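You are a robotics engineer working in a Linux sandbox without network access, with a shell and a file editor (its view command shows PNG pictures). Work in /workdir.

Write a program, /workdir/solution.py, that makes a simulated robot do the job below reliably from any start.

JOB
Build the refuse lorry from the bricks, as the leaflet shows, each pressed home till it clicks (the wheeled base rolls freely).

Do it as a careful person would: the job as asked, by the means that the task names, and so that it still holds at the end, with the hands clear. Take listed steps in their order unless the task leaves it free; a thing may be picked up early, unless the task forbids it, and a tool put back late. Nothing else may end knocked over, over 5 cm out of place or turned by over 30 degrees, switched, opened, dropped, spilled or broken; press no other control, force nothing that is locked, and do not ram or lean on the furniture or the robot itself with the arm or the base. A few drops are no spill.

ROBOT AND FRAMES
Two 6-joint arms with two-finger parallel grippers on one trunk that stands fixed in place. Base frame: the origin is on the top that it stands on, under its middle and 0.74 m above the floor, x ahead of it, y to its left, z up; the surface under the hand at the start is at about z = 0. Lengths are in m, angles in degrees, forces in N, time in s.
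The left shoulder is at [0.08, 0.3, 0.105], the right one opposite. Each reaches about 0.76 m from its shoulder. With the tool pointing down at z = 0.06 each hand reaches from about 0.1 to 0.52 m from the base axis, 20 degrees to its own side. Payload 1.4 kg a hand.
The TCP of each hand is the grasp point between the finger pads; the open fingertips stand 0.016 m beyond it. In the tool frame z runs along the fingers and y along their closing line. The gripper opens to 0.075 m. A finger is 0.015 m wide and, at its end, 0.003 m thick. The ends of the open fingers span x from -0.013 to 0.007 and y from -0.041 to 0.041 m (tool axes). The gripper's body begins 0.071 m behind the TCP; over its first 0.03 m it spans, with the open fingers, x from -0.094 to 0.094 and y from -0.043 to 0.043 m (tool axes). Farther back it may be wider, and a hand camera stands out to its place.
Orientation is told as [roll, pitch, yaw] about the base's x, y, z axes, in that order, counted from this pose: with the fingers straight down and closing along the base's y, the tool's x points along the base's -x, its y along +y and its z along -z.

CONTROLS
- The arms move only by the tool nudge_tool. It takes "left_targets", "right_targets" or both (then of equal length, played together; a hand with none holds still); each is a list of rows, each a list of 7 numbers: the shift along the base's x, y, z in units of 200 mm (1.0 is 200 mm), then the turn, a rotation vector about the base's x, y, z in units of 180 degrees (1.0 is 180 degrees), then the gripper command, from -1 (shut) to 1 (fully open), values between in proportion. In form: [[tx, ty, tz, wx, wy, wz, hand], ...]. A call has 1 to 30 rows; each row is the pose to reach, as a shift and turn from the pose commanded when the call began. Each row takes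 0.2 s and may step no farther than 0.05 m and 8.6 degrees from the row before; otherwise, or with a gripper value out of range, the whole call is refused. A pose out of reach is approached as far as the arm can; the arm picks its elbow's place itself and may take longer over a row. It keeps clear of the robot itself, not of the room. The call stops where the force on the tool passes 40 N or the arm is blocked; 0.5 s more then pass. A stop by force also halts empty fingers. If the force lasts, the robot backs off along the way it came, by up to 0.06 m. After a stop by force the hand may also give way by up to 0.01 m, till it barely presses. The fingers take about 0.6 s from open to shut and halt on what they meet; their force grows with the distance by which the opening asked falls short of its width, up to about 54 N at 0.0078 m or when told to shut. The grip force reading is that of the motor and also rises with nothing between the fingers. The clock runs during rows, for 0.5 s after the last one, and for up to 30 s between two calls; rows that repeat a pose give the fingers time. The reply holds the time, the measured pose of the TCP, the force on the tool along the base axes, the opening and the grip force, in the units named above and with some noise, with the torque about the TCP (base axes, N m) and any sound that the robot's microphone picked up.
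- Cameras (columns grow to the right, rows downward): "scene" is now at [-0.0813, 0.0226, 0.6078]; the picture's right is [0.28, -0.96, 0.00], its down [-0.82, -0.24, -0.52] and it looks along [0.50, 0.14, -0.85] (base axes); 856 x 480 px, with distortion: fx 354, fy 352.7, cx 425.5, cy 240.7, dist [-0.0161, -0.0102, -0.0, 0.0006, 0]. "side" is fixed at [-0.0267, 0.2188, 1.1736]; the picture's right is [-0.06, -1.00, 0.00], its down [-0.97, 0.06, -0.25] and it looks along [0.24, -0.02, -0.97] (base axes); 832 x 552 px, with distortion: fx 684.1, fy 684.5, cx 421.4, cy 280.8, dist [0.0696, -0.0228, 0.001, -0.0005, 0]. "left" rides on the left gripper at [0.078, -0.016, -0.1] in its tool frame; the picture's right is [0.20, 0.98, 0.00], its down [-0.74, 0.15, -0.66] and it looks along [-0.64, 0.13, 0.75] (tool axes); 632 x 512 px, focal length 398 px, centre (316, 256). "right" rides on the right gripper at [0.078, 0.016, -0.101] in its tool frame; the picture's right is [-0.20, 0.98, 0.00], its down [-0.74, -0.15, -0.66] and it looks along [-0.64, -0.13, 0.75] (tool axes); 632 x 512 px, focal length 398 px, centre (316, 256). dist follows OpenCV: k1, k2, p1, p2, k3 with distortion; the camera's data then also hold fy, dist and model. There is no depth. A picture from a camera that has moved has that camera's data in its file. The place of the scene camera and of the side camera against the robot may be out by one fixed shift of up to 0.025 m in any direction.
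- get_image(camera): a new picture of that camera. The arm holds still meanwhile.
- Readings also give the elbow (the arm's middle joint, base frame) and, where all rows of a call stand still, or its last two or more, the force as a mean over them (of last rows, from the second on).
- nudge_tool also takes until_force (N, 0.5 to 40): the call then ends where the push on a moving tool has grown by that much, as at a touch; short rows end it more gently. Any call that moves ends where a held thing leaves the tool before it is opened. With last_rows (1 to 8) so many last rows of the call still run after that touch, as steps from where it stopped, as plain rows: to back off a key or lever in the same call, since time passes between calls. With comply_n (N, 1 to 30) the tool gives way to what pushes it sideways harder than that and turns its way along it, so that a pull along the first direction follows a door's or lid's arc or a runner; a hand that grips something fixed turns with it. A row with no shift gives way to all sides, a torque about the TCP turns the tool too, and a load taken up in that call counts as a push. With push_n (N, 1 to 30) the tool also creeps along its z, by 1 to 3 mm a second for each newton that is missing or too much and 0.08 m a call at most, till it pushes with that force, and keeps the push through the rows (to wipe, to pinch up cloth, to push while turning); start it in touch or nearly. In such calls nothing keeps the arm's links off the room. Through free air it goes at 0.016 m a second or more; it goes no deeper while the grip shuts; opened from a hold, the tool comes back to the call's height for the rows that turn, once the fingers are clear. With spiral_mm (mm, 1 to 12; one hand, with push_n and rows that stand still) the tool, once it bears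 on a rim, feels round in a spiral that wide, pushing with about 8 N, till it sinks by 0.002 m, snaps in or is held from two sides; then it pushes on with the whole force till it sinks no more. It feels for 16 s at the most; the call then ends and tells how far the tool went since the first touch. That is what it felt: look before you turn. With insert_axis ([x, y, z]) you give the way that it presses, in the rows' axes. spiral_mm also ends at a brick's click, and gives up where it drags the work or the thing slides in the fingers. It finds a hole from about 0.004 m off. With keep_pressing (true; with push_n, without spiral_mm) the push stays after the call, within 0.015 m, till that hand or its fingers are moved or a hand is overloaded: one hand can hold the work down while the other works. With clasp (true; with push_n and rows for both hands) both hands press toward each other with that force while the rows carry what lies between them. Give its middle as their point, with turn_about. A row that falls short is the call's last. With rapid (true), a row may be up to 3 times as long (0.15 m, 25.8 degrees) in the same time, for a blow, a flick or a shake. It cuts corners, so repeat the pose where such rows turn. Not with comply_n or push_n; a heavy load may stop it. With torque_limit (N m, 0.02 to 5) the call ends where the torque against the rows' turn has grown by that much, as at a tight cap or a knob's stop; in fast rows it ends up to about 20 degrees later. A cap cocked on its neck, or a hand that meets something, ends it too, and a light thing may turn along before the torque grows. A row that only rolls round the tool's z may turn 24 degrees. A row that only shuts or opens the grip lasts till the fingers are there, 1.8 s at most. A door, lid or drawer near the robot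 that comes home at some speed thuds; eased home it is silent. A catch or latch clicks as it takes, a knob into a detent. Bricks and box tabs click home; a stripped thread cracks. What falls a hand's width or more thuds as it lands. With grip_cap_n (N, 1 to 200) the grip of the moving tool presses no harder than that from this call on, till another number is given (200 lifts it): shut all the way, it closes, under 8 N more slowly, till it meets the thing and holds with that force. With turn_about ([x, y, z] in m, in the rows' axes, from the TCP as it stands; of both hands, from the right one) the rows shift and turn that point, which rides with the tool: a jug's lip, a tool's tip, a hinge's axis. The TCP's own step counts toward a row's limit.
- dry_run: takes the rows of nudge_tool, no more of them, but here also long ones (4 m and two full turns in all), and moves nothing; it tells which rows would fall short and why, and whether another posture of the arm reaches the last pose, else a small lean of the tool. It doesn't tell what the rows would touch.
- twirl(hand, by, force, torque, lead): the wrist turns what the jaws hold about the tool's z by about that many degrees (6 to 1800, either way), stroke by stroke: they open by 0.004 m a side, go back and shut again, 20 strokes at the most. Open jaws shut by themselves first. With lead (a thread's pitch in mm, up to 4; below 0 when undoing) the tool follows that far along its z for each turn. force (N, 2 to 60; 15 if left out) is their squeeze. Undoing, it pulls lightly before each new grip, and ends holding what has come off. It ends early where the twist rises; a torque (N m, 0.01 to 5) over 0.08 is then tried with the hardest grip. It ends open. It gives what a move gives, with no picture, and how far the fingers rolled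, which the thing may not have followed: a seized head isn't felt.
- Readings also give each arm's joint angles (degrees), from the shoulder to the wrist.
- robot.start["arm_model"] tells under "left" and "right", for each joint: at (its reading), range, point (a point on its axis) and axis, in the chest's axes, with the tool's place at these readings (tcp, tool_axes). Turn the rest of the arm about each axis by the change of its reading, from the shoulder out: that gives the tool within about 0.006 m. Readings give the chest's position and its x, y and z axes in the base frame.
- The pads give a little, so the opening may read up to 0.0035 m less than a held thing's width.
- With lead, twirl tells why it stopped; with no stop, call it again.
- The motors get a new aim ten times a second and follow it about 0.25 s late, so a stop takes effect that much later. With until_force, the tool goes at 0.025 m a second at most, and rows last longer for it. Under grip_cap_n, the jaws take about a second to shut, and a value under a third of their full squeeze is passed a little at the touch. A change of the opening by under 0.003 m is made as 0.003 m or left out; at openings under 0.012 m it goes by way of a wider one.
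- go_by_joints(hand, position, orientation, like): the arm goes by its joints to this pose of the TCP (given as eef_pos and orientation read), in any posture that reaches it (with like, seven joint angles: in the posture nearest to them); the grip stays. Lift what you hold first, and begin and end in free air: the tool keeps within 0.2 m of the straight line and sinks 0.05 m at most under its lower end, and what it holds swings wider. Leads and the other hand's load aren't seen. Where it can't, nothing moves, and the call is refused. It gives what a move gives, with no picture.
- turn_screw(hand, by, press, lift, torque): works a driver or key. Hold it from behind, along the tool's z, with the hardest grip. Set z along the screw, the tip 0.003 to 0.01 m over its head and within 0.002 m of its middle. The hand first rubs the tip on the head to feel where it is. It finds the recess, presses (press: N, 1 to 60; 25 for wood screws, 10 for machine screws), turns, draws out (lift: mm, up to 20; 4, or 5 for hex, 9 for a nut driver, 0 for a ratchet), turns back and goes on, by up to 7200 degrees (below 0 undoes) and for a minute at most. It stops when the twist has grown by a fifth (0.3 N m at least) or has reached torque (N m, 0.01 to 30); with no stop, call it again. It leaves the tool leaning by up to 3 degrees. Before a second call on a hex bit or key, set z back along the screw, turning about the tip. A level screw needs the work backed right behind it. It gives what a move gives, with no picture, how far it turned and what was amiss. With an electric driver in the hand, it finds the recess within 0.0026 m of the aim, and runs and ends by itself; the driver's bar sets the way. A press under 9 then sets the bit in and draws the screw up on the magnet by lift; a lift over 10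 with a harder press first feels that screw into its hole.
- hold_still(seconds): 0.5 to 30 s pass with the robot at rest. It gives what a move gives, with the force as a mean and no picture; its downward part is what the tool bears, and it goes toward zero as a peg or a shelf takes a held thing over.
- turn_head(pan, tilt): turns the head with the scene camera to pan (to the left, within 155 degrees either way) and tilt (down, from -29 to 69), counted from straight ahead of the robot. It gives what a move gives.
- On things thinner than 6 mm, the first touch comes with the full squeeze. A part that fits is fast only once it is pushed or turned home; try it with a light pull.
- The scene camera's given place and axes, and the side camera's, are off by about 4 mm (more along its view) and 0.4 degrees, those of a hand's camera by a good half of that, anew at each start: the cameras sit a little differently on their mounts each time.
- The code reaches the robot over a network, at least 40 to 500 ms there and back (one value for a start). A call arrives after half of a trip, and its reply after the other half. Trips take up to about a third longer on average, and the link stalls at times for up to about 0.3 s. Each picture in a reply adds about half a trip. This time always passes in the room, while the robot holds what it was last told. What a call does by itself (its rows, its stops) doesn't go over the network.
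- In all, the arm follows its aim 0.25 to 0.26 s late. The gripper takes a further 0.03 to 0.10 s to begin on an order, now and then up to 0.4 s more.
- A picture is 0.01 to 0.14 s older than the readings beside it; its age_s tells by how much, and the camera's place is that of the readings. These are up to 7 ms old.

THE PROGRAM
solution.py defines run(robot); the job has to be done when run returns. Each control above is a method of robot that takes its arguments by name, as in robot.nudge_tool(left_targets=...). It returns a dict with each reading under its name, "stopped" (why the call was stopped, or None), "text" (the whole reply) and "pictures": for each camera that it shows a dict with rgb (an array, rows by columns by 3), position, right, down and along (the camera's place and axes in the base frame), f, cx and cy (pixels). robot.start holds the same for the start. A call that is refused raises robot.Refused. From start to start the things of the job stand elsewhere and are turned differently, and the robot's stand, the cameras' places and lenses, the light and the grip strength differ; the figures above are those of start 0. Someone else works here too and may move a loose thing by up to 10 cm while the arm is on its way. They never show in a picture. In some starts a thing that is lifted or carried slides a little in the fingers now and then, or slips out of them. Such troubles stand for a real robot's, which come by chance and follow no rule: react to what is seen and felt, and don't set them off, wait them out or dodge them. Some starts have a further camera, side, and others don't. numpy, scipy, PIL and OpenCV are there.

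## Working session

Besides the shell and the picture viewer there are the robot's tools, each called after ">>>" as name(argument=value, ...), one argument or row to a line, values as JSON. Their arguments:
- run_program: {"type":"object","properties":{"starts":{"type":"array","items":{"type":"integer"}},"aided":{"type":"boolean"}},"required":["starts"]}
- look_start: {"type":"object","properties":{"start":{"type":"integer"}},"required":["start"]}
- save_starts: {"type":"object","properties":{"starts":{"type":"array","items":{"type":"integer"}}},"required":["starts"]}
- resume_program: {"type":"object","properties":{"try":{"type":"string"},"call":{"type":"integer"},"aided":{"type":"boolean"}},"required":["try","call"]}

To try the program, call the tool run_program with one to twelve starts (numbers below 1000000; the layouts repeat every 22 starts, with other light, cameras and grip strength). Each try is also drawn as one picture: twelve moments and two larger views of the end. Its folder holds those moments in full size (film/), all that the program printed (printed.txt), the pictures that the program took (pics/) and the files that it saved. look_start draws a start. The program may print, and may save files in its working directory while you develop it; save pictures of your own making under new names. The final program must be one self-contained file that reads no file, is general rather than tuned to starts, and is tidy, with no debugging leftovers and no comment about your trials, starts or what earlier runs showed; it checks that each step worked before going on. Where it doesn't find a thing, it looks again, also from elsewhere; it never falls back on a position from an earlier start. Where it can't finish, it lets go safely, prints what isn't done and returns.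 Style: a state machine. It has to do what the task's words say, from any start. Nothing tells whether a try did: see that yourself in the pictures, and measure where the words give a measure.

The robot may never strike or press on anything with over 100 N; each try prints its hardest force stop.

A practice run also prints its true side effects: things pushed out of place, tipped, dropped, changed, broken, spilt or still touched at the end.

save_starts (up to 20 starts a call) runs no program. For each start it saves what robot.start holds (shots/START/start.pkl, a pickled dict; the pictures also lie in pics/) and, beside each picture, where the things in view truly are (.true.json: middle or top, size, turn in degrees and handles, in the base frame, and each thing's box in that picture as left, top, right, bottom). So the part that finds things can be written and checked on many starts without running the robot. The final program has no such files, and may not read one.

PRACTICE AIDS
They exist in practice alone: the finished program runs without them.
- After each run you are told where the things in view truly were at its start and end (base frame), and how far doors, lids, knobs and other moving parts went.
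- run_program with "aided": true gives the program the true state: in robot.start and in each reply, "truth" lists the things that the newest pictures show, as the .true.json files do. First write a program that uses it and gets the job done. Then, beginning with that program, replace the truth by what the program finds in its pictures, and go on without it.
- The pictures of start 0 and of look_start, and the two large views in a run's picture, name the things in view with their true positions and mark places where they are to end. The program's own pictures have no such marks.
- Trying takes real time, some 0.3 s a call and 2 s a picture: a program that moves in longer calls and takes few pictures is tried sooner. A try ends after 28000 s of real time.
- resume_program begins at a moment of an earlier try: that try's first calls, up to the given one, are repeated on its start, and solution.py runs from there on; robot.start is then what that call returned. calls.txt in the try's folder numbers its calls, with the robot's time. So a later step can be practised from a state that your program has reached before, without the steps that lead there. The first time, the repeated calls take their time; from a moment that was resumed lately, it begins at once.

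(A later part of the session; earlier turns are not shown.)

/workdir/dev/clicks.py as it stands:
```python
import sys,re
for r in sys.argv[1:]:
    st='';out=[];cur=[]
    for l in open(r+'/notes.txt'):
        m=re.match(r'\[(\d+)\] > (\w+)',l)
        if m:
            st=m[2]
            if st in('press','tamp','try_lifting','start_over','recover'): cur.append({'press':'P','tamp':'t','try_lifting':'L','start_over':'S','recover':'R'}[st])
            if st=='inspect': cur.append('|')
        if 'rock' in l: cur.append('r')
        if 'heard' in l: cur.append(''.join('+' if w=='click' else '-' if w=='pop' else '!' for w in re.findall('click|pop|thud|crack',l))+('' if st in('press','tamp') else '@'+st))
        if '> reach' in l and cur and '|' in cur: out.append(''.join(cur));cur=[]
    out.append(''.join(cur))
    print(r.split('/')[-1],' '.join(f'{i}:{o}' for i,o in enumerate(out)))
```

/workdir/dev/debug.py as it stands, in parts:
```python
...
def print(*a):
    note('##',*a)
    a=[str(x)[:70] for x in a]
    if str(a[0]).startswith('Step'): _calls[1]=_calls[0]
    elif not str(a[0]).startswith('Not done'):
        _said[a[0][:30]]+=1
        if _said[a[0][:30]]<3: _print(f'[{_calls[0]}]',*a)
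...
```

>>> run_program(
  starts=[60,64,47,45,62,63,58,65,57,46,50,53],
)

```text
start 60: the program ran to its end; ended at 1067 s after 719 calls; force stops 25, the hardest at 52 N; side effects: none; picture: runs/040_start60/film.png
truly, at the start (base frame, m): dark grey wheeled base middle [0.338, 0.242, 0.018], turned -127.0 degrees; green two-by-four brick middle [0.465, 0.439, 0.012], turned -139.0 degrees; green two-by-four brick middle [0.355, -0.225, 0.012], turned 5.0 degrees; black two-by-four building plate middle [0.36, 0.015, 0.005], turned 35.0 degrees; black two-by-four building plate middle [0.114, 0.105, 0.005], turned 103.0 degrees; orange two-by-four brick middle [0.495, -0.179, 0.012], turned -116.0 degrees; white two-by-four building plate middle [0.474, 0.29, 0.005], turned -158.0 degrees; white two-by-four building plate middle [0.262, 0.447, 0.005], turned -74.0 degrees; green two-by-four brick middle [0.341, 0.618, 0.012], turned -176.0 degrees; green two-by-four brick middle [0.208, 0.759, 0.012], turned 148.0 degrees; green two-by-four sloped brick middle [0.06, -0.084, 0.012], turned 118.0 degrees; green two-by-four brick middle [0.193, -0.039, 0.012], turned 171.0 degrees; orange one-by-four brick middle [0.618, 0.654, 0.012], turned 95.0 degrees; orange one-by-four brick middle [0.217, 0.567, 0.012], turned -40.0 degrees; white one-by-four window frame middle [0.108, 0.399, 0.021], turned 78.0 degrees; grey two-by-four building tile middle [0.376, 0.405, 0.003], turned 60.0 degrees
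truly, at the end (base frame, m): dark grey wheeled base middle [0.335, 0.25, 0.018], turned -102.0 degrees; green two-by-four brick middle [0.32, 0.253, 0.044], turned 78.0 degrees; green two-by-four brick middle [0.351, 0.246, 0.069], turned 78.0 degrees; black two-by-four building plate middle [0.346, 0.297, 0.037], turned 168.0 degrees; black two-by-four building plate middle [0.325, 0.203, 0.037], turned 168.0 degrees; orange two-by-four brick middle [0.325, 0.203, 0.05], turned -12.0 degrees; white two-by-four building plate middle [0.332, 0.234, 0.057], turned 168.0 degrees; white two-by-four building plate middle [0.339, 0.265, 0.057], turned -12.0 degrees; green two-by-four brick middle [0.351, 0.246, 0.044], turned 78.0 degrees; green two-by-four brick middle [0.332, 0.234, 0.089], turned 168.0 degrees; green two-by-four sloped brick middle [0.339, 0.265, 0.089], turned 78.0 degrees; green two-by-four brick middle [0.32, 0.253, 0.069], turned -102.0 degrees; orange one-by-four brick middle [0.327, 0.211, 0.088], turned -12.0 degrees; orange one-by-four brick middle [0.327, 0.211, 0.069], turned 168.0 degrees; white one-by-four window frame middle [0.108, 0.399, 0.021], turned 79.0 degrees; grey two-by-four building tile middle [0.376, 0.405, 0.003], turned 60.0 degrees
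[429] reach: the right arm has no free way
[581] drag: a pose is out of reach
[643] grip: the left arm fell short: stopped in row 5 (left hand): the force
[645] recover: the left arm fell short: stopped in row 6 (left hand): the fo
[647] recover: the left arm fell short: stopped in row 5 (left hand): the fo
placed 13 clicks 13 calls 719 cpu 39

start 64: the program ran to its end; ended at 1324 s after 912 calls; force stops 0; side effects: none; picture: runs/040_start64/film.png
truly, at the start (base frame, m): dark grey wheeled base middle [0.397, 0.307, 0.018], turned 150.0 degrees; green two-by-four brick middle [0.259, 0.398, 0.012], turned 81.0 degrees; green two-by-four brick middle [0.439, 0.169, 0.012], turned 121.0 degrees; black two-by-four building plate middle [0.333, 0.115, 0.005], turned -74.0 degrees; black two-by-four building plate middle [0.108, 0.0, 0.005], turned 127.0 degrees; orange two-by-four brick middle [0.387, -0.253, 0.012], turned -103.0 degrees; white two-by-four building plate middle [0.212, 0.564, 0.005], turned -48.0 degrees; white two-by-four building plate middle [0.487, 0.437, 0.005], turned -85.0 degrees; green two-by-four brick middle [0.482, 0.691, 0.012], turned -89.0 degrees; green two-by-four brick middle [0.162, 0.447, 0.012], turned 0.0 degrees; green two-by-four sloped brick middle [0.447, 0.059, 0.012], turned -172.0 degrees; green two-by-four brick middle [0.332, -0.003, 0.012], turned 148.0 degrees; orange one-by-four brick middle [0.15, 0.655, 0.012], turned 89.0 degrees; orange one-by-four brick middle [0.491, 0.556, 0.012], turned -72.0 degrees; white one-by-four window frame middle [0.352, 0.531, 0.021], turned -64.0 degrees; grey two-by-four building tile middle [0.171, 0.282, 0.003], turned 168.0 degrees
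truly, at the end (base frame, m): dark grey wheeled base middle [0.381, 0.292, 0.018], turned 101.0 degrees; green two-by-four brick middle [0.397, 0.295, 0.069], turned -79.0 degrees; green two-by-four brick middle [0.366, 0.289, 0.044], turned 101.0 degrees; black two-by-four building plate middle [0.372, 0.339, 0.037], turned 11.0 degrees; black two-by-four building plate middle [0.391, 0.245, 0.037], turned -169.0 degrees; orange two-by-four brick middle [0.391, 0.245, 0.05], turned 11.0 degrees; white two-by-four building plate middle [0.385, 0.276, 0.057], turned -169.0 degrees; white two-by-four building plate middle [0.378, 0.308, 0.057], turned -169.0 degrees; green two-by-four brick middle [0.385, 0.276, 0.089], turned -169.0 degrees; green two-by-four brick middle [0.397, 0.295, 0.044], turned -79.0 degrees; green two-by-four sloped brick middle [0.378, 0.308, 0.089], turned 101.0 degrees; green two-by-four brick middle [0.366, 0.289, 0.069], turned -79.0 degrees; orange one-by-four brick middle [0.389, 0.253, 0.069], turned -169.0 degrees; orange one-by-four brick middle [0.389, 0.253, 0.089], turned -169.0 degrees; white one-by-four window frame middle [0.392, 0.237, 0.079], turned -169.0 degrees; grey two-by-four building tile middle [0.385, 0.276, 0.099], turned -169.0 degrees
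[633] descend: the fingers did not get down beside the grey tile
[640] reach: the left arm has no free way
placed 20 clicks 20 calls 912 cpu 47

start 47: the program ran to its end; ended at 1416 s after 957 calls; force stops 0; side effects: none; picture: runs/040_start47/film.png
truly, at the start (base frame, m): dark grey wheeled base middle [0.338, 0.219, 0.018], turned 156.0 degrees; green two-by-four brick middle [0.278, 0.4, 0.012], turned 142.0 degrees; green two-by-four brick middle [0.321, -0.02, 0.012], turned -172.0 degrees; black two-by-four building plate middle [0.161, -0.142, 0.005], turned -177.0 degrees; black two-by-four building plate middle [0.398, 0.056, 0.005], turned 168.0 degrees; orange two-by-four brick middle [0.25, -0.117, 0.012], turned 105.0 degrees; white two-by-four building plate middle [0.254, 0.542, 0.005], turned -111.0 degrees; white two-by-four building plate middle [0.141, 0.41, 0.005], turned 4.0 degrees; green two-by-four brick middle [0.175, 0.667, 0.012], turned 179.0 degrees; green two-by-four brick middle [0.162, 0.245, 0.012], turned -62.0 degrees; green two-by-four sloped brick middle [0.181, 0.129, 0.012], turned -19.0 degrees; green two-by-four brick middle [0.1, 0.143, 0.012], turned 104.0 degrees; orange one-by-four brick middle [0.346, 0.492, 0.012], turned 178.0 degrees; orange one-by-four brick middle [0.152, 0.489, 0.012], turned -10.0 degrees; white one-by-four window frame middle [0.537, 0.47, 0.021], turned -94.0 degrees; grey two-by-four building tile middle [0.475, 0.597, 0.003], turned 45.0 degrees
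truly, at the end (base frame, m): dark grey wheeled base middle [0.344, 0.214, 0.018], turned 73.0 degrees; green two-by-four brick middle [0.36, 0.209, 0.044], turned 73.0 degrees; green two-by-four brick middle [0.329, 0.219, 0.069], turned -107.0 degrees; black two-by-four building plate middle [0.33, 0.168, 0.037], turned 163.0 degrees; black two-by-four building plate middle [0.359, 0.26, 0.037], turned -17.0 degrees; orange two-by-four brick middle [0.33, 0.168, 0.05], turned 163.0 degrees; white two-by-four building plate middle [0.34, 0.199, 0.057], turned -17.0 degrees; white two-by-four building plate middle [0.349, 0.229, 0.057], turned -17.0 degrees; green two-by-four brick middle [0.34, 0.199, 0.089], turned 163.0 degrees; green two-by-four brick middle [0.329, 0.219, 0.044], turned -107.0 degrees; green two-by-four sloped brick middle [0.349, 0.229, 0.089], turned 73.0 degrees; green two-by-four brick middle [0.36, 0.209, 0.069], turned -107.0 degrees; orange one-by-four brick middle [0.333, 0.176, 0.069], turned -17.0 degrees; orange one-by-four brick middle [0.333, 0.176, 0.089], turned 163.0 degrees; white one-by-four window frame middle [0.328, 0.16, 0.079], turned 163.0 degrees; grey two-by-four building tile middle [0.34, 0.199, 0.1], turned 163.0 degrees
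[236] reach: the left arm has no free way
[284] reach: the left arm has no free way
[294] descend: the left arm fell short: None
[413] descend: the left arm fell short: None
placed 20 clicks 20 calls 957 cpu 48

start 45: the program ran to its end; ended at 1888 s after 1065 calls; force stops 0; side effects: none; picture: runs/040_start45/film.png
truly, at the start (base frame, m): dark grey wheeled base middle [0.312, 0.204, 0.018], turned -79.0 degrees; green two-by-four brick middle [0.472, 0.394, 0.012], turned 81.0 degrees; green two-by-four brick middle [0.368, -0.266, 0.012], turned -136.0 degrees; black two-by-four building plate middle [0.497, -0.07, 0.005], turned 36.0 degrees; black two-by-four building plate middle [0.334, -0.006, 0.005], turned 175.0 degrees; orange two-by-four brick middle [0.439, 0.04, 0.012], turned -11.0 degrees; white two-by-four building plate middle [0.66, 0.659, 0.005], turned 67.0 degrees; white two-by-four building plate middle [0.321, 0.693, 0.005], turned 170.0 degrees; green two-by-four brick middle [0.416, 0.67, 0.012], turned 62.0 degrees; green two-by-four brick middle [0.189, 0.637, 0.012], turned -4.0 degrees; green two-by-four sloped brick middle [0.223, -0.148, 0.012], turned 93.0 degrees; green two-by-four brick middle [0.131, -0.052, 0.012], turned -127.0 degrees; orange one-by-four brick middle [0.184, 0.358, 0.012], turned -43.0 degrees; orange one-by-four brick middle [0.58, 0.57, 0.012], turned -118.0 degrees; white one-by-four window frame middle [0.409, 0.34, 0.021], turned -120.0 degrees; grey two-by-four building tile middle [0.28, 0.382, 0.003], turned 155.0 degrees
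truly, at the end (base frame, m): dark grey wheeled base middle [0.342, 0.211, 0.018], turned -109.0 degrees; green two-by-four brick middle [0.358, 0.206, 0.044], turned -109.0 degrees; green two-by-four brick middle [0.337, 0.195, 0.089], turned -19.0 degrees; black two-by-four building plate middle [0.327, 0.165, 0.037], turned -19.0 degrees; black two-by-four building plate middle [0.358, 0.256, 0.037], turned -19.0 degrees; orange two-by-four brick middle [0.327, 0.165, 0.05], turned 161.0 degrees; white two-by-four building plate middle [0.348, 0.226, 0.057], turned -19.0 degrees; white two-by-four building plate middle [0.337, 0.196, 0.057], turned 161.0 degrees; green two-by-four brick middle [0.358, 0.206, 0.069], turned -109.0 degrees; green two-by-four brick middle [0.327, 0.216, 0.044], turned -109.0 degrees; green two-by-four sloped brick middle [0.348, 0.226, 0.089], turned 71.0 degrees; green two-by-four brick middle [0.327, 0.216, 0.069], turned -109.0 degrees; orange one-by-four brick middle [0.33, 0.173, 0.069], turned -19.0 degrees; orange one-by-four brick middle [0.33, 0.173, 0.089], turned -19.0 degrees; white one-by-four window frame middle [0.324, 0.158, 0.079], turned -19.0 degrees; grey two-by-four building tile middle [0.337, 0.195, 0.099], turned -19.0 degrees
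[592] grip: the way to the orange 1x4 brick is no longer free
[599] reach: the left arm has no free way
placed 20 clicks 19 calls 1065 cpu 54

start 62: the program ran to its end; ended at 1912 s after 1046 calls; force stops 0; side effects: none; picture: runs/040_start62/film.png
truly, at the start (base frame, m): dark grey wheeled base middle [0.258, 0.106, 0.018], turned 115.0 degrees; green two-by-four brick middle [0.353, 0.358, 0.012], turned 131.0 degrees; green two-by-four brick middle [-0.022, -0.115, 0.012], turned 139.0 degrees; black two-by-four building plate middle [0.183, -0.287, 0.005], turned -24.0 degrees; black two-by-four building plate middle [0.268, -0.167, 0.005], turned 85.0 degrees; orange two-by-four brick middle [0.351, -0.027, 0.012], turned 41.0 degrees; white two-by-four building plate middle [0.365, 0.266, 0.005], turned -180.0 degrees; white two-by-four building plate middle [0.196, 0.316, 0.005], turned -155.0 degrees; green two-by-four brick middle [0.472, 0.498, 0.012], turned 48.0 degrees; green two-by-four brick middle [0.122, 0.057, 0.012], turned -173.0 degrees; green two-by-four sloped brick middle [0.105, -0.137, 0.012], turned 128.0 degrees; green two-by-four brick middle [0.461, -0.24, 0.012], turned 34.0 degrees; orange one-by-four brick middle [0.266, 0.481, 0.012], turned -43.0 degrees; orange one-by-four brick middle [0.375, 0.13, 0.012], turned 68.0 degrees; white one-by-four window frame middle [0.432, 0.368, 0.021], turned 99.0 degrees; grey two-by-four building tile middle [0.505, 0.385, 0.003], turned -106.0 degrees
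truly, at the end (base frame, m): dark grey wheeled base middle [0.305, 0.132, 0.018], turned 54.0 degrees; green two-by-four brick middle [0.292, 0.141, 0.044], turned 54.0 degrees; green two-by-four brick middle [0.296, 0.119, 0.089], turned 144.0 degrees; black two-by-four building plate middle [0.277, 0.093, 0.037], turned -36.0 degrees; black two-by-four building plate middle [0.333, 0.171, 0.037], turned -36.0 degrees; orange two-by-four brick middle [0.277, 0.093, 0.05], turned 144.0 degrees; white two-by-four building plate middle [0.296, 0.119, 0.057], turned -36.0 degrees; white two-by-four building plate middle [0.315, 0.145, 0.057], turned -36.0 degrees; green two-by-four brick middle [0.318, 0.123, 0.044], turned -126.0 degrees; green two-by-four brick middle [0.292, 0.141, 0.069], turned 54.0 degrees; green two-by-four sloped brick middle [0.315, 0.145, 0.089], turned 54.0 degrees; green two-by-four brick middle [0.318, 0.122, 0.069], turned -126.0 degrees; orange one-by-four brick middle [0.282, 0.099, 0.089], turned 145.0 degrees; orange one-by-four brick middle [0.282, 0.099, 0.069], turned -35.0 degrees; white one-by-four window frame middle [0.273, 0.086, 0.079], turned 144.0 degrees; grey two-by-four building tile middle [0.296, 0.119, 0.099], turned 144.0 degrees
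[72] study_base: the right arm has no free way
[72] reach: the right arm has no free way
[75] reach: the right arm has no free way
[614] grip: the way to the green 2x4 brick is no longer free
[630] put_down: the right arm has no free way
[634] put_down: the right arm has no free way
placed 20 clicks 20 calls 1046 cpu 61

start 63: the program ran to its end; ended at 2218 s after 1415 calls; force stops 0; side effects: none; picture: runs/040_start63/film.png
truly, at the start (base frame, m): dark grey wheeled base middle [0.32, -0.024, 0.018], turned 33.0 degrees; green two-by-four brick middle [0.289, 0.303, 0.012], turned -103.0 degrees; green two-by-four brick middle [0.178, -0.036, 0.012], turned 139.0 degrees; black two-by-four building plate middle [0.231, -0.302, 0.005], turned -87.0 degrees; black two-by-four building plate middle [0.433, -0.273, 0.005], turned 92.0 degrees; orange two-by-four brick middle [0.115, -0.477, 0.012], turned -121.0 degrees; white two-by-four building plate middle [0.189, 0.05, 0.005], turned -179.0 degrees; white two-by-four building plate middle [0.216, 0.184, 0.005], turned 88.0 degrees; green two-by-four brick middle [0.168, 0.258, 0.012], turned 10.0 degrees; green two-by-four brick middle [0.404, 0.153, 0.012], turned -172.0 degrees; green two-by-four sloped brick middle [0.146, -0.263, 0.012], turned 161.0 degrees; green two-by-four brick middle [0.302, -0.507, 0.012], turned 38.0 degrees; orange one-by-four brick middle [0.536, 0.258, 0.012], turned 17.0 degrees; orange one-by-four brick middle [0.434, 0.079, 0.012], turned -166.0 degrees; white one-by-four window frame middle [0.394, 0.284, 0.021], turned -69.0 degrees; grey two-by-four building tile middle [0.073, 0.113, 0.003], turned 62.0 degrees
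truly, at the end (base frame, m): dark grey wheeled base middle [0.27, -0.029, 0.018], turned -60.0 degrees; green two-by-four brick middle [0.278, -0.042, 0.089], turned 31.0 degrees; green two-by-four brick middle [0.256, -0.037, 0.044], turned 120.0 degrees; black two-by-four building plate middle [0.294, -0.07, 0.037], turned 31.0 degrees; black two-by-four building plate middle [0.246, 0.013, 0.037], turned 30.0 degrees; orange two-by-four brick middle [0.294, -0.07, 0.05], turned -150.0 degrees; white two-by-four building plate middle [0.278, -0.042, 0.057], turned 30.0 degrees; white two-by-four building plate middle [0.262, -0.015, 0.057], turned 31.0 degrees; green two-by-four brick middle [0.284, -0.021, 0.069], turned -60.0 degrees; green two-by-four brick middle [0.256, -0.037, 0.069], turned 120.0 degrees; green two-by-four sloped brick middle [0.262, -0.015, 0.089], turned 121.0 degrees; green two-by-four brick middle [0.284, -0.02, 0.044], turned 120.0 degrees; orange one-by-four brick middle [0.29, -0.063, 0.089], turned 30.0 degrees; orange one-by-four brick middle [0.29, -0.063, 0.069], turned 31.0 degrees; white one-by-four window frame middle [0.379, -0.16, 0.021], turned 22.0 degrees; grey two-by-four building tile middle [0.278, -0.043, 0.099], turned 30.0 degrees
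[205] grip: the right arm fell short: stopped in row 6 (right hand): the hel
[206] The black plate has fallen.
[474] reach: the right arm has no free way
[479] reach: the right arm fell short: None
[734] stands proud
[736] tamp: the lorry is not where it was 0.10882514856048742
[835] reach: the left arm has no free way
[841] reach: the left arm has no free way
[868] descend: the fingers did not get down beside the grey tile
[916] bring: the orange plate sits badly in the fingers
[1134] reach: the yellow round brick is not where it was
[1369] search: not found: yellow round brick
CAP
placed 19 clicks 18 calls 1416 cpu 91

start 58: the program ran to its end; ended at 1867 s after 1007 calls; force stops 0; side effects: none; picture: runs/040_start58/film.png
truly, at the start (base frame, m): dark grey wheeled base middle [0.371, 0.271, 0.018], turned -131.0 degrees; green two-by-four brick middle [0.605, 0.546, 0.012], turned 131.0 degrees; green two-by-four brick middle [0.307, 0.144, 0.012], turned 164.0 degrees; black two-by-four building plate middle [0.389, -0.091, 0.005], turned -67.0 degrees; black two-by-four building plate middle [0.435, -0.213, 0.005], turned 26.0 degrees; orange two-by-four brick middle [0.25, 0.47, 0.012], turned -143.0 degrees; white two-by-four building plate middle [0.223, 0.661, 0.005], turned -19.0 degrees; white two-by-four building plate middle [0.46, 0.601, 0.005], turned 64.0 degrees; green two-by-four brick middle [0.43, 0.439, 0.012], turned -41.0 degrees; green two-by-four brick middle [0.231, 0.757, 0.012], turned 65.0 degrees; green two-by-four sloped brick middle [0.233, 0.042, 0.012], turned -170.0 degrees; green two-by-four brick middle [0.469, 0.012, 0.012], turned -125.0 degrees; orange one-by-four brick middle [0.355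, 0.575, 0.012], turned 177.0 degrees; orange one-by-four brick middle [0.141, 0.255, 0.012], turned 114.0 degrees; white one-by-four window frame middle [0.382, 0.737, 0.021], turned -134.0 degrees; grey two-by-four building tile middle [0.217, 0.538, 0.003], turned 8.0 degrees
truly, at the end (base frame, m): dark grey wheeled base middle [0.357, 0.28, 0.018], turned -96.0 degrees; green two-by-four brick middle [0.355, 0.264, 0.089], turned -6.0 degrees; green two-by-four brick middle [0.341, 0.281, 0.044], turned -96.0 degrees; black two-by-four building plate middle [0.362, 0.327, 0.037], turned 174.0 degrees; black two-by-four building plate middle [0.351, 0.232, 0.037], turned -6.0 degrees; orange two-by-four brick middle [0.352, 0.232, 0.05], turned -6.0 degrees; white two-by-four building plate middle [0.355, 0.264, 0.057], turned 174.0 degrees; white two-by-four building plate middle [0.359, 0.296, 0.057], turned -6.0 degrees; green two-by-four brick middle [0.373, 0.278, 0.044], turned -96.0 degrees; green two-by-four brick middle [0.373, 0.278, 0.069], turned -96.0 degrees; green two-by-four sloped brick middle [0.359, 0.296, 0.089], turned 84.0 degrees; green two-by-four brick middle [0.341, 0.281, 0.069], turned -96.0 degrees; orange one-by-four brick middle [0.352, 0.24, 0.069], turned -6.0 degrees; orange one-by-four brick middle [0.352, 0.24, 0.089], turned -6.0 degrees; white one-by-four window frame middle [0.351, 0.224, 0.079], turned -6.0 degrees; grey two-by-four building tile middle [0.355, 0.264, 0.099], turned 174.0 degrees
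[586] reach: the left arm fell short: None
[592] reach: the left arm has no free way
[640] bring: the left arm fell short: stopped in row 10 (left hand): the hel
[641] The orange 1x4 brick has fallen.
[709] bring: the window frame sits badly in the fingers
[821] bring: the left arm fell short: stopped in row 12 (left hand): the hel
[822] The blue 2x2 brick has fallen.
[850] descend: the way to the blue 2x2 brick is no longer free
[880] The blue 2x2 brick has fallen.
placed 20 clicks 20 calls 1007 cpu 53

start 65: the program ran to its end; ended at 1456 s after 921 calls; force stops 1, the hardest at 40 N; side effects: none; picture: runs/040_start65/film.png
truly, at the start (base frame, m): dark grey wheeled base middle [0.412, 0.217, 0.018], turned -106.0 degrees; green two-by-four brick middle [0.46, 0.343, 0.012], turned -69.0 degrees; green two-by-four brick middle [0.224, -0.185, 0.012], turned -103.0 degrees; black two-by-four building plate middle [0.514, 0.187, 0.005], turned -85.0 degrees; black two-by-four building plate middle [0.21, 0.125, 0.005], turned 136.0 degrees; orange two-by-four brick middle [0.481, -0.001, 0.012], turned 98.0 degrees; white two-by-four building plate middle [0.627, 0.633, 0.005], turned 164.0 degrees; white two-by-four building plate middle [0.299, 0.34, 0.005], turned -44.0 degrees; green two-by-four brick middle [0.402, 0.712, 0.012], turned 18.0 degrees; green two-by-four brick middle [0.501, 0.526, 0.012], turned 51.0 degrees; green two-by-four sloped brick middle [0.381, -0.155, 0.012], turned 171.0 degrees; green two-by-four brick middle [0.378, 0.037, 0.012], turned 60.0 degrees; orange one-by-four brick middle [0.427, 0.464, 0.012], turned -71.0 degrees; orange one-by-four brick middle [0.275, 0.213, 0.012], turned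 63.0 degrees; white one-by-four window frame middle [0.323, 0.729, 0.021], turned 121.0 degrees; grey two-by-four building tile middle [0.276, 0.425, 0.003], turned -35.0 degrees
truly, at the end (base frame, m): dark grey wheeled base middle [0.415, 0.223, 0.018], turned -107.0 degrees; green two-by-four brick middle [0.399, 0.227, 0.044], turned -107.0 degrees; green two-by-four brick middle [0.43, 0.218, 0.069], turned 74.0 degrees; black two-by-four building plate middle [0.428, 0.269, 0.037], turned -17.0 degrees; black two-by-four building plate middle [0.401, 0.177, 0.037], turned 163.0 degrees; orange two-by-four brick middle [0.401, 0.177, 0.05], turned 163.0 degrees; white two-by-four building plate middle [0.419, 0.238, 0.057], turned 163.0 degrees; white two-by-four building plate middle [0.41, 0.208, 0.057], turned 163.0 degrees; green two-by-four brick middle [0.41, 0.207, 0.089], turned 163.0 degrees; green two-by-four brick middle [0.399, 0.227, 0.069], turned -107.0 degrees; green two-by-four sloped brick middle [0.419, 0.238, 0.089], turned 73.0 degrees; green two-by-four brick middle [0.43, 0.218, 0.044], turned 73.0 degrees; orange one-by-four brick middle [0.403, 0.185, 0.069], turned 163.0 degrees; orange one-by-four brick middle [0.403, 0.185, 0.089], turned 163.0 degrees; white one-by-four window frame middle [0.399, 0.169, 0.079], turned 163.0 degrees; grey two-by-four building tile middle [0.41, 0.207, 0.099], turned 163.0 degrees
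[164] grip: the left arm fell short: stopped in row 6 (left hand): the held 
[165] The black plate has fallen.
[470] bring: the left arm fell short: stopped in row 10 (left hand): the hel
[471] The green sloped brick has fallen.
[763] descend: the blue 2x2 brick is not where it was
[776] descend: the way to the blue 2x2 brick is no longer free
placed 20 clicks 20 calls 921 cpu 50

start 57: the program ran to its end; ended at 1727 s after 967 calls; force stops 0; side effects: none; picture: runs/040_start57/film.png
truly, at the start (base frame, m): dark grey wheeled base middle [0.326, 0.237, 0.018], turned -82.0 degrees; green two-by-four brick middle [0.091, 0.578, 0.012], turned 30.0 degrees; green two-by-four brick middle [0.206, 0.304, 0.012], turned 97.0 degrees; black two-by-four building plate middle [0.429, -0.018, 0.005], turned -152.0 degrees; black two-by-four building plate middle [0.377, -0.136, 0.005], turned -142.0 degrees; orange two-by-four brick middle [0.345, -0.236, 0.012], turned 171.0 degrees; white two-by-four building plate middle [0.591, 0.62, 0.005], turned 91.0 degrees; white two-by-four building plate middle [0.252, 0.397, 0.005], turned -13.0 degrees; green two-by-four brick middle [0.189, 0.588, 0.012], turned 152.0 degrees; green two-by-four brick middle [0.527, 0.536, 0.012], turned -42.0 degrees; green two-by-four sloped brick middle [0.136, 0.037, 0.012], turned 64.0 degrees; green two-by-four brick middle [0.219, 0.166, 0.012], turned 16.0 degrees; orange one-by-four brick middle [0.158, 0.455, 0.012], turned 51.0 degrees; orange one-by-four brick middle [0.299, 0.527, 0.012], turned 116.0 degrees; white one-by-four window frame middle [0.273, 0.618, 0.021], turned -174.0 degrees; grey two-by-four building tile middle [0.409, 0.477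, 0.003], turned -6.0 degrees
truly, at the end (base frame, m): dark grey wheeled base middle [0.355, 0.265, 0.018], turned -102.0 degrees; green two-by-four brick middle [0.339, 0.268, 0.069], turned -102.0 degrees; green two-by-four brick middle [0.37, 0.261, 0.069], turned -102.0 degrees; black two-by-four building plate middle [0.364, 0.312, 0.037], turned -12.0 degrees; black two-by-four building plate middle [0.345, 0.217, 0.037], turned 168.0 degrees; orange two-by-four brick middle [0.345, 0.218, 0.05], turned -12.0 degrees; white two-by-four building plate middle [0.358, 0.28, 0.057], turned 168.0 degrees; white two-by-four building plate middle [0.351, 0.249, 0.057], turned 168.0 degrees; green two-by-four brick middle [0.37, 0.261, 0.044], turned 78.0 degrees; green two-by-four brick middle [0.352, 0.249, 0.089], turned 168.0 degrees; green two-by-four sloped brick middle [0.358, 0.28, 0.089], turned 78.0 degrees; green two-by-four brick middle [0.339, 0.268, 0.044], turned 78.0 degrees; orange one-by-four brick middle [0.347, 0.225, 0.089], turned 168.0 degrees; orange one-by-four brick middle [0.347, 0.225, 0.069], turned -12.0 degrees; white one-by-four window frame middle [0.344, 0.21, 0.079], turned -12.0 degrees; grey two-by-four building tile middle [0.352, 0.249, 0.099], turned 168.0 degrees
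placed 20 clicks 20 calls 967 cpu 49

start 46: the program ran to its end; ended at 1973 s after 1035 calls; force stops 0; side effects: none; picture: runs/040_start46/film.png
truly, at the start (base frame, m): dark grey wheeled base middle [0.397, 0.287, 0.018], turned 26.0 degrees; green two-by-four brick middle [0.421, 0.443, 0.012], turned -129.0 degrees; green two-by-four brick middle [0.197, 0.075, 0.012], turned -141.0 degrees; black two-by-four building plate middle [0.313, -0.247, 0.005], turned -27.0 degrees; black two-by-four building plate middle [0.22, -0.031, 0.005], turned 110.0 degrees; orange two-by-four brick middle [0.448, 0.048, 0.012], turned -118.0 degrees; white two-by-four building plate middle [0.154, 0.594, 0.005], turned -69.0 degrees; white two-by-four building plate middle [0.288, 0.623, 0.005], turned 170.0 degrees; green two-by-four brick middle [0.427, 0.581, 0.012], turned 167.0 degrees; green two-by-four brick middle [0.129, 0.674, 0.012], turned 168.0 degrees; green two-by-four sloped brick middle [0.389, 0.163, 0.012], turned 105.0 degrees; green two-by-four brick middle [0.057, -0.093, 0.012], turned -72.0 degrees; orange one-by-four brick middle [0.298, 0.471, 0.012], turned -141.0 degrees; orange one-by-four brick middle [0.601, 0.555, 0.012], turned -51.0 degrees; white one-by-four window frame middle [0.422, 0.753, 0.021], turned -137.0 degrees; grey two-by-four building tile middle [0.449, 0.661, 0.003], turned -81.0 degrees
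truly, at the end (base frame, m): dark grey wheeled base middle [0.376, 0.304, 0.018], turned 91.0 degrees; green two-by-four brick middle [0.36, 0.303, 0.044], turned 91.0 degrees; green two-by-four brick middle [0.392, 0.304, 0.044], turned -89.0 degrees; black two-by-four building plate middle [0.377, 0.256, 0.037], turned 1.0 degrees; black two-by-four building plate middle [0.376, 0.352, 0.037], turned 1.0 degrees; orange two-by-four brick middle [0.377, 0.256, 0.05], turned 1.0 degrees; white two-by-four building plate middle [0.376, 0.32, 0.057], turned 1.0 degrees; white two-by-four building plate middle [0.377, 0.288, 0.057], turned 1.0 degrees; green two-by-four brick middle [0.392, 0.304, 0.069], turned 91.0 degrees; green two-by-four brick middle [0.36, 0.303, 0.069], turned 91.0 degrees; green two-by-four sloped brick middle [0.376, 0.32, 0.089], turned 91.0 degrees; green two-by-four brick middle [0.377, 0.288, 0.089], turned -179.0 degrees; orange one-by-four brick middle [0.377, 0.264, 0.069], turned 1.0 degrees; orange one-by-four brick middle [0.377, 0.264, 0.089], turned -179.0 degrees; white one-by-four window frame middle [0.377, 0.248, 0.079], turned 1.0 degrees; grey two-by-four building tile middle [0.377, 0.288, 0.099], turned -179.0 degrees
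[439] reach: the right arm has no free way
placed 20 clicks 19 calls 1035 cpu 53

start 50: the program ran to its end; ended at 2089 s after 1172 calls; force stops 0; side effects: none; picture: runs/040_start50/film.png
truly, at the start (base frame, m): dark grey wheeled base middle [0.322, 0.168, 0.018], turned 0.0 degrees; green two-by-four brick middle [0.341, 0.502, 0.012], turned -50.0 degrees; green two-by-four brick middle [0.142, 0.224, 0.012], turned 33.0 degrees; black two-by-four building plate middle [0.322, -0.238, 0.005], turned -22.0 degrees; black two-by-four building plate middle [0.25, -0.005, 0.005], turned -66.0 degrees; orange two-by-four brick middle [0.144, -0.114, 0.012], turned 29.0 degrees; white two-by-four building plate middle [0.117, 0.432, 0.005], turned 102.0 degrees; white two-by-four building plate middle [0.156, 0.588, 0.005], turned 139.0 degrees; green two-by-four brick middle [0.251, 0.702, 0.012], turned 62.0 degrees; green two-by-four brick middle [0.297, 0.59, 0.012], turned -77.0 degrees; green two-by-four sloped brick middle [0.185, 0.103, 0.012], turned -131.0 degrees; green two-by-four brick middle [0.235, -0.246, 0.012], turned 47.0 degrees; orange one-by-four brick middle [0.228, 0.492, 0.012], turned -34.0 degrees; orange one-by-four brick middle [0.33, 0.304, 0.012], turned -162.0 degrees; white one-by-four window frame middle [0.231, 0.404, 0.021], turned -90.0 degrees; grey two-by-four building tile middle [0.354, 0.416, 0.003], turned -124.0 degrees
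truly, at the end (base frame, m): dark grey wheeled base middle [0.368, 0.22, 0.018], turned 73.0 degrees; green two-by-four brick middle [0.353, 0.224, 0.044], turned -107.0 degrees; green two-by-four brick middle [0.383, 0.215, 0.069], turned 73.0 degrees; black two-by-four building plate middle [0.354, 0.174, 0.037], turned -17.0 degrees; black two-by-four building plate middle [0.382, 0.266, 0.037], turned 163.0 degrees; orange two-by-four brick middle [0.354, 0.174, 0.05], turned -17.0 degrees; white two-by-four building plate middle [0.363, 0.205, 0.057], turned -17.0 degrees; white two-by-four building plate middle [0.373, 0.235, 0.057], turned 163.0 degrees; green two-by-four brick middle [0.353, 0.225, 0.069], turned 73.0 degrees; green two-by-four brick middle [0.383, 0.215, 0.044], turned -107.0 degrees; green two-by-four sloped brick middle [0.373, 0.235, 0.089], turned 73.0 degrees; green two-by-four brick middle [0.363, 0.204, 0.089], turned -17.0 degrees; orange one-by-four brick middle [0.356, 0.182, 0.069], turned 163.0 degrees; orange one-by-four brick middle [0.356, 0.182, 0.089], turned -17.0 degrees; white one-by-four window frame middle [0.352, 0.166, 0.079], turned 163.0 degrees; grey two-by-four building tile middle [0.363, 0.204, 0.099], turned 163.0 degrees
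[163] grip: the right arm fell short: stopped in row 6 (right hand): the hel
[164] The black plate has fallen.
[366] reach: the left arm has no free way
[654] grip: the left arm fell short: stopped in row 6 (left hand): the held 
[655] The grey tile has fallen.
placed 20 clicks 19 calls 1172 cpu 55

start 53: the program ran to its end; ended at 2777 s after 1527 calls; force stops 0; side effects: none; picture: runs/040_start53/film.png
truly, at the start (base frame, m): dark grey wheeled base middle [0.329, 0.262, 0.018], turned 81.0 degrees; green two-by-four brick middle [0.318, 0.416, 0.012], turned -102.0 degrees; green two-by-four brick middle [0.42, -0.027, 0.012], turned -99.0 degrees; black two-by-four building plate middle [0.47, -0.139, 0.005], turned -14.0 degrees; black two-by-four building plate middle [0.12, -0.053, 0.005], turned 154.0 degrees; orange two-by-four brick middle [0.42, 0.158, 0.012], turned -5.0 degrees; white two-by-four building plate middle [0.218, 0.646, 0.005], turned -152.0 degrees; white two-by-four building plate middle [0.445, 0.546, 0.005], turned -179.0 degrees; green two-by-four brick middle [0.369, 0.681, 0.012], turned 104.0 degrees; green two-by-four brick middle [0.24, 0.519, 0.012], turned -40.0 degrees; green two-by-four sloped brick middle [0.265, -0.027, 0.012], turned -60.0 degrees; green two-by-four brick middle [0.413, 0.091, 0.012], turned 43.0 degrees; orange one-by-four brick middle [0.425, 0.469, 0.012], turned -150.0 degrees; orange one-by-four brick middle [0.232, 0.286, 0.012], turned 129.0 degrees; white one-by-four window frame middle [0.213, 0.362, 0.021], turned -43.0 degrees; grey two-by-four building tile middle [0.45, 0.345, 0.003], turned -138.0 degrees
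truly, at the end (base frame, m): dark grey wheeled base middle [0.345, 0.207, 0.018], turned 74.0 degrees; green two-by-four brick middle [0.36, 0.203, 0.044], turned -106.0 degrees; green two-by-four brick middle [0.36, 0.203, 0.069], turned 74.0 degrees; black two-by-four building plate middle [0.359, 0.254, 0.037], turned 164.0 degrees; black two-by-four building plate middle [0.332, 0.161, 0.037], turned -16.0 degrees; orange two-by-four brick middle [0.332, 0.161, 0.05], turned -16.0 degrees; white two-by-four building plate middle [0.35, 0.223, 0.057], turned 164.0 degrees; white two-by-four building plate middle [0.341, 0.192, 0.057], turned -16.0 degrees; green two-by-four brick middle [0.341, 0.192, 0.089], turned -16.0 degrees; green two-by-four brick middle [0.33, 0.212, 0.069], turned -106.0 degrees; green two-by-four sloped brick middle [0.35, 0.223, 0.089], turned 74.0 degrees; green two-by-four brick middle [0.33, 0.212, 0.044], turned 74.0 degrees; orange one-by-four brick middle [0.334, 0.169, 0.069], turned -16.0 degrees; orange one-by-four brick middle [0.334, 0.169, 0.089], turned 164.0 degrees; white one-by-four window frame middle [0.329, 0.154, 0.079], turned -16.0 degrees; grey two-by-four building tile middle [0.341, 0.192, 0.099], turned 164.0 degrees
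[254] descend: the black plate is not where it was
[412] reach: the right arm has no free way
[569] descend: the left arm fell short: None
[573] recover: the left arm fell short: None
[577] recover: the left arm fell short: None
[585] reach: the left arm has no free way
[597] descend: the right arm fell short: None
placed 20 clicks 19 calls 1527 cpu 97
```

```bash
cd /workdir; cp -r dev/src dev/src_040; cp solution.py dev/solution_040.py; python3 dev/clicks.py runs/040_* | sed 's/[0-9]*:R*P+r*| //g'
```

```text
040_start45 15:Pr+r| 19:Prrr|tttttttttt
040_start46 4:Pr+r| 15:Pr-rr|tt+tttttt 19:P+rrr|tttttttttt
040_start47 10:Pr+r| 14:Pr+r| 15:Prrr|t+ 19:P+r-|t+
040_start50 9:Pr+r| 13:PrrrLPrrrLSP+| 14:RPrrr|tttttttttt 15:Pr+rr| 19:P+rrr|tttttttttt
040_start53 2:RRPrrr|tttttt 18:PrrrLPrrrLPrrrLP+rrr| 19:Prrr|t+ttttttttt
040_start57 14:PrrrLPrrrLPrrrLPrrr|tt+ 19:P+|
040_start58 2:Prrr|tt+ 9:Pr+r| 12:RR!@bring!@bringRP+| 16:!@bring!@bringRP+| 17:R!@bring!@bringRP+| 19:P+|
040_start60 13:RRRRRRRRRRRRRRRRRRRRRRRR
040_start62 5:Prrr|t+ 19:P+|
040_start63 13:Prrr|tRttttttttt 19:RR
040_start64 9:Prrr|t+ 16:P+r-|t+ 19:P+|
040_start65 14:P++| 19:P+|
```

```bash
cd /workdir; grep -h heard runs/040_*/notes.txt | sed 's/^\[[0-9]*\] *//' | sort | uniq -c; grep -n "heard\|Step" runs/040_start65/notes.txt | sed -n 24,36p; echo; n=$(grep -n '> press' runs/040_start45/notes.txt | tail -1 | cut -d: -f1); tail -n +$((n-2)) runs/040_start45/notes.txt | cut -c1-150 | head -42
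```

```text
      1 !! nudge_tool ['t: 1109.7', "left joints allow a turn about the tool's z of: [30.0, -210.0]", 'heard: click', 'stops so far: 1, the hardest at 40 N', 'stopped in row 4 (left hand): the force on the tool passed its limit at 40 N (the readings are from after the stop); the commanded pose is now the measured one']
      1 !! nudge_tool ['t: 1212.1', "left joints allow a turn about the tool's z of: [140.0, -110.0]", 'heard: thud', 'stopped in row 10 (left hand): the held thing left the tool; the commanded pose is now the measured one']
      1 !! nudge_tool ['t: 1541.9', "left joints allow a turn about the tool's z of: [140.0, -100.0]", 'heard: thud', 'stopped in row 12 (left hand): the held thing left the tool; the commanded pose is now the measured one']
      1 !! nudge_tool ['t: 1636.3', "left joints allow a turn about the tool's z of: [200.0, -40.0]", 'heard: thud', 'stopped in row 14 (left hand): the held thing left the tool; the commanded pose is now the measured one']
    230 nudge_tool ['heard: click']
      3 nudge_tool ['heard: pop']
      3 nudge_tool ['heard: thud']
471:[583] ## Step 7: the orange 1x4 brick is home.
501:[624]    nudge_tool ['heard: click']
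507:[630] ## Step 7: the orange 1x4 brick is home.
538:[667]    nudge_tool ['heard: click']
545:[674] ## Step 7: the window frame is home.
566:[696]    nudge_tool ['heard: click']
567:[696] !! nudge_tool ['t: 1109.7', "left joints allow a turn about the tool's z of: [30.0, -210.0]", 'heard: click', 'stops so far: 1, the hardest at 40 N', 'stopped in row 4 (left hand): the force on the tool passed its limit at 40 N (the readings are from after the stop); the commanded pose is now the measured one']
571:[702] ## Step 8: the grey tile is home.
589:[721]    nudge_tool ['heard: click']
595:[727] ## Step 8: the orange plate is home.
618:[751]    nudge_tool ['heard: click']
625:[757] ## Step 9: the blue 2x2 brick is home.
682:[840]    nudge_tool ['heard: click']

[944]     flick [-0.08  0.    0.  ] [-0.08 -0.01 -0.  ] [0.74 0.98 0.91]
[944]   align [0.01 0.08 0.03] h 4.4 [0.1 0.8] (0.81, 0.42, 0.7, 0.89)
[944] > press 51
[946]   at [ 0.2  0.1  2.6 -1.2  1.3 -0.1] (0.81, 0.43, 0.69, 0.89)
[947]   lean 25 19 [-0.6  0.8 23.3] [ 0.05 -0.78  1.22 -0.96 -0.45 -0.04]
[948]   lean 35 19 [-1.4  0.5 30.2] [-0.11 -0.32  1.6  -1.27 -0.79 -0.01]
[949]   lean 38 19 [-0.9  1.2 33.1] [ 0.02 -0.26  1.58 -1.24 -0.91 -0.04]
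[950]   at [ 0.9  1.  -2.8 -1.9 -0.2 -0.2] (0.54, 0.43, 0.68, 0.72)
[951]   rock 1 19 [ 0.   -1.15  2.52 -2.2  -1.31 -0.03]
[952]   rock -1.2 19 [ 0.05 -0.    1.29 -1.1  -1.35 -0.  ]
[953]   rock 0 19 [ 0.04 -0.02  1.29 -1.08 -1.35  0.01]
[955]   at [ 0.3 -0.1 -0.5 -0.8  0.  -0.1] (0.81, 0.42, 0.66, 0.72)
[955] > release 52
[957] > inspect 52
[959]   inspect 0.78 (0.8, 0.3, 0.26) 141 True
[959] ## Step 10: the yellow round brick is home.
[959] > decide 52
[959] > tamp 52
[963]   tamp [ 47.   8. 142.] [ 0.2 -1.1 -5.5  0.2 -0.3 -0.2] (0.78, 0.49) 1
[965]   lean 24 19 [-1.9  0.7 23.9] [-0.18 -0.39  0.06  0.07 -0.03  0.03]
[966]   lean 32 19 [-1.7  0.4 28.4] [-0.21  0.17  0.4   0.07 -0.14  0.02]
[967]   lean 36 19 [ 0.   0.  32.3] [-0.14  0.14  0.51  0.   -0.13 -0.05]
[967]   tamped [-0.7 -1.5  8.4  3.   0.4 -0.1] 1
[969] > decide 52
[969] > tamp 52
[973]   tamp [ 47.  -8. 142.] [ 0.1 -0.3 -6.   0.3 -0.  -0.1] (0.82, 0.49) 1
[975]   lean 24 19 [-0.5  0.4 23.2] [ 0.03 -0.35  0.    0.08 -0.29 -0.  ]
[976]   lean 33 19 [ 0.2 -0.5 30.4] [-0.02  0.15  0.35  0.04 -0.38 -0.08]
[976]   tamped [-1.  -0.3  7.7  3.2  0.4 -0. ] 1
[978] > decide 52
[978] > tamp 52
[983]   tamp [-47.   8.  99.] [ 0.   0.3 -6.4 -0.2 -0.2  0. ] (0.81, 0.41) 1
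[985]   lean 24 19 [-0.2  0.  25. ] [ 0.02 -0.41  0.2   0.03  0.16  0.01]
[986]   lean 31 19 [-1.   0.4 28.3] [-0.05  0.26  0.31  0.07  0.26 -0.04]
[987]   lean 35 19 [-1.7 -0.1 31.6] [ 0.04  0.24  0.39 -0.    0.26 -0.03]
[987]   tamped [-0.3  2.4  8.6 -3.1  0.5  0. ] 1
[989] > decide 53
[989] > tamp 53
[993]   tamp [-47.  -8.  99.] [ 0.4  0.5 -6.5  0.1 -0.3  0.2] (0.83, 0.43) 1
[995]   lean 24 19 [-0.6 -1.  23.8] [ 0.07 -0.15  0.01  0.06  0.26 -0.03]
[996]   lean 32 19 [-2.  -0.5 30.3] [0.04 0.3  0.27 0.17 0.35 0.07]
[996]   tamped [-0.1  2.8  7.9 -3.   0.4  0.1] 1
```

```bash
cd /workdir; grep -v 'flick\|align' runs/040_start53/notes.txt | awk -F'[][]' '$2>=270 && $2<=345' | cut -c1-150 | head -34; for s in 50 46; do echo; grep -v 'flick\|align' runs/040_start$s/notes.txt | grep -B12 -A0 -m1 '> tamp' | cut -c1-150;  done
```

```text
[276]   dry 29 ['right hand would fall short: row 27, 28, 29 (row 27: joint 6 at its end (1 is at the shoulder); short by 0.011 m and 128.0 degrees; a
[277]   dry 30 ['right hand would fall short: row 28, 29, 30 (row 28: joint 4 at its end (1 is at the shoulder); short by 0.018 m and 241.0 degrees; a
[278]   dry 30 ['right hand would fall short: row 28 (row 28: joint 4 at its end (1 is at the shoulder); short by 0.054 m and 341.0 degrees; another p
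[279]   dry 30 ['right hand would fall short: row 28 (row 28: joint 4 at its end (1 is at the shoulder); short by 0.053 m and 339.0 degrees; another p
[280]   dry 30 ['right hand would fall short: row 19 (row 19: joint 4 at its end (1 is at the shoulder); short by 0.028 m and 302.0 degrees; another p
[281]   dry 30 ['right hand would fall short: row 20 (row 20: joint 4 at its end (1 is at the shoulder); short by 0.053 m and 298.0 degrees; another p
[282]   dry 30 ['right hand would fall short: row 20 (row 20: joint 4 at its end (1 is at the shoulder); short by 0.075 m and 315.0 degrees; another p
[283]   dry 30 ['right hand would fall short: row 17 (row 17: joint 4 at its end (1 is at the shoulder); short by 0.056 m and 321.0 degrees; another p
[283] search: the right arm has no free way
[330]   dry 21 ['left hand would fall short: row 19, 20, 21 (row 19: joint 6 at its end (1 is at the shoulder); short by 0.008 m and 153.0 degrees; an
[331]   dry 25 ['left hand would fall short: row 23, 24, 25 (row 23: joint 6 at its end (1 is at the shoulder); short by 0.008 m and 153.0 degrees; an
[332]   dry 30 ['left hand would fall short: row 19, 20, 21, 22, 23, 24, 25, 26, 27, 28, 29, 30 (row 19: joint 6 at its end (1 is at the shoulder); sh
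[333]   dry 30 ['left hand would fall short: row 21, 22, 23, 24, 25, 26, 27, 28, 29, 30 (row 21: joint 6 at its end (1 is at the shoulder); short by 0
[334]   dry 30 ['left hand would fall short: row 24, 25, 26, 27, 28, 29, 30 (row 24: joint 6 at its end (1 is at the shoulder); short by 0.006 m and 1
[335]   dry 30 ['left hand would fall short: row 24, 25, 26, 27, 28, 29, 30 (row 24: joint 6 at its end (1 is at the shoulder); short by 0.011 m and 1
[336]   dry 30 ['left hand would fall short: row 22, 23, 24, 25, 26, 27, 28, 29, 30 (row 22: joint 6 at its end (1 is at the shoulder); short by 0.006
[337]   dry 30 ['left hand would fall short: row 23, 24, 25, 26, 27, 28, 29, 30 (row 23: joint 6 at its end (1 is at the shoulder); short by 0.006 m a
[337] search: the left arm has no free way
[341]   dry 30 ['left hand would fall short: row 26 (row 26: joint 4 at its end (1 is at the shoulder); short by 0.018 m and 295.0 degrees; another po
[342]   dry 30 ['left hand would fall short: row 21 (row 21: joint 4 at its end (1 is at the shoulder); short by 0.015 m and 315.0 degrees; another po
[343]   dry 30 ['left hand would fall short: row 21 (row 21: joint 4 at its end (1 is at the shoulder); short by 0.02 m and 333.0 degrees; another pos
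[344]   dry 30 ['left hand would fall short: row 22 (row 22: joint 4 at its end (1 is at the shoulder); short by 0.04 m and 321.0 degrees; another pos
[345]   dry 30 ['left hand would fall short: row 20 (row 20: joint 4 at its end (1 is at the shoulder); short by 0.022 m and 317.0 degrees; another po

[677]   lean 35 14 [-0.6 -0.1 30.9] [-0.11 -0.57  1.86 -1.54 -0.13 -0.  ]
[678]   lean 37 14 [-1.1  0.3 31.1] [ 0.02 -0.56  1.89 -1.6  -0.23 -0.04]
[679]   at [ 2.3  0.2 -3.2 -1.7 -0.7 -0.1] (0.42, 0.64, 0.0, 0.0)
[680]   rock 1 14 [-0.05 -0.92  2.39 -2.13 -0.18  0.02]
[681]   rock -1.2 14 [-0.06  0.05  1.35 -1.07 -0.3   0.04]
[682]   rock 0 14 [-0.15 -0.01  1.35 -1.11 -0.29  0.03]
[684]   at [ 0.6  0.4 -0.4 -1.  -0.2 -0.4] (0.77, 0.58, 0.91, 0.55)
[684] > release 39
[686] > inspect 39
[688]   inspect 0.77 (0.83, 0.64, 0.57) 139 True
[688] ## Step 8: the grey tile is home.
[688] > decide 39
[688] > tamp 39

[686]   lean 40 15 [-2.1 -0.8 33.2] [-0.11 -0.33  2.11 -1.77 -0.53  0.05]
[687]   at [ 2.3 -0.1 -9.1 -2.3 -0.5  0.4] (0.29, 0.41, 0.77, 0.39)
[688]   rock 1 15 [-0.2  -0.8   2.72 -2.42 -0.49  0.06]
[689]    nudge_tool ['heard: pop']
[689]   rock -1.2 14 [-0.15  0.39  1.39 -1.41 -0.64  0.38]
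[690]   rock 0 14 [-0.1  -0.06  1.92 -1.89 -0.63  0.44]
[692]   at [ 0.4 -0.1 -0.2 -0.5 -0.5 -0.2] (0.7, 0.23, 0.77, 0.64)
[692] > release 42
[694] > inspect 42
[696]   inspect 0.77 (0.85, 0.24, 0.22) 271 True
[696] ## Step 8: the orange plate is home.
[696] > decide 43
[696] > tamp 43
```

```bash
cd /workdir; grep -v 'flick\|align' runs/040_start53/notes.txt | grep -B14 -A0 -m1 '> tamp' | cut -c1-150; cat > solution.py <<'EOF'
def run(robot):
    for k in range(3):
        r=robot.hold_still(seconds=1)
        print([l for l in r['text'].split('\n') if 'heard' in l], r['left_contact_force'])
EOF
sed -n 674,682p runs/040_start50/calls.txt
```

```text
[487]   at [-0.2 -0.1  3.1 -0.9 -0.3 -0.2] (0.9, 0.41, 0.7, 0.6)
[488]   lean 25 2 [ 0.8  0.5 22.1] [ 0.14 -0.81  1.48 -1.9   0.32 -0.09]
[489]   lean 36 2 [-0.5  1.3 28.7] [ 0.12 -0.11  1.93 -2.06  0.5  -0.08]
[490]   lean 40 2 [-0.6  0.3 32.2] [ 0.11 -0.03  2.03 -2.24  0.5  -0.06]
[491]   at [-4.2 -2.5 -7.  -1.8  0.5  0.1] (0.35, 0.44, 0.67, 0.19)
[492]   rock 1 2 [ 0.04 -0.44  2.49 -2.73  0.59  0.  ]
[493]   rock -1.2 2 [ 0.    0.51  1.57 -1.8   0.86 -0.06]
[494]   rock 0 2 [ 0.13  0.32  1.71 -1.94  0.81 -0.08]
[496]   at [-0.4 -0.2 -0.9 -0.4  0.2  0.3] (0.88, 0.42, 0.69, 0.54)
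[496] > release 55
[498] > inspect 55
[500]   inspect 0.86 (0.86, 0.23, 0.21) 266 True
[500] ## Step 3: the black plate is home.
[500] > decide 55
[500] > tamp 55
674 1206.2 s nudge_tool
675 1206.6 s get_image
676 1209.4 s nudge_tool
677 1211.3 s nudge_tool
678 1212.8 s nudge_tool
679 1213.1 s get_image
680 1215.1 s nudge_tool
681 1216.8 s nudge_tool
682 1218.5 s nudge_tool
```

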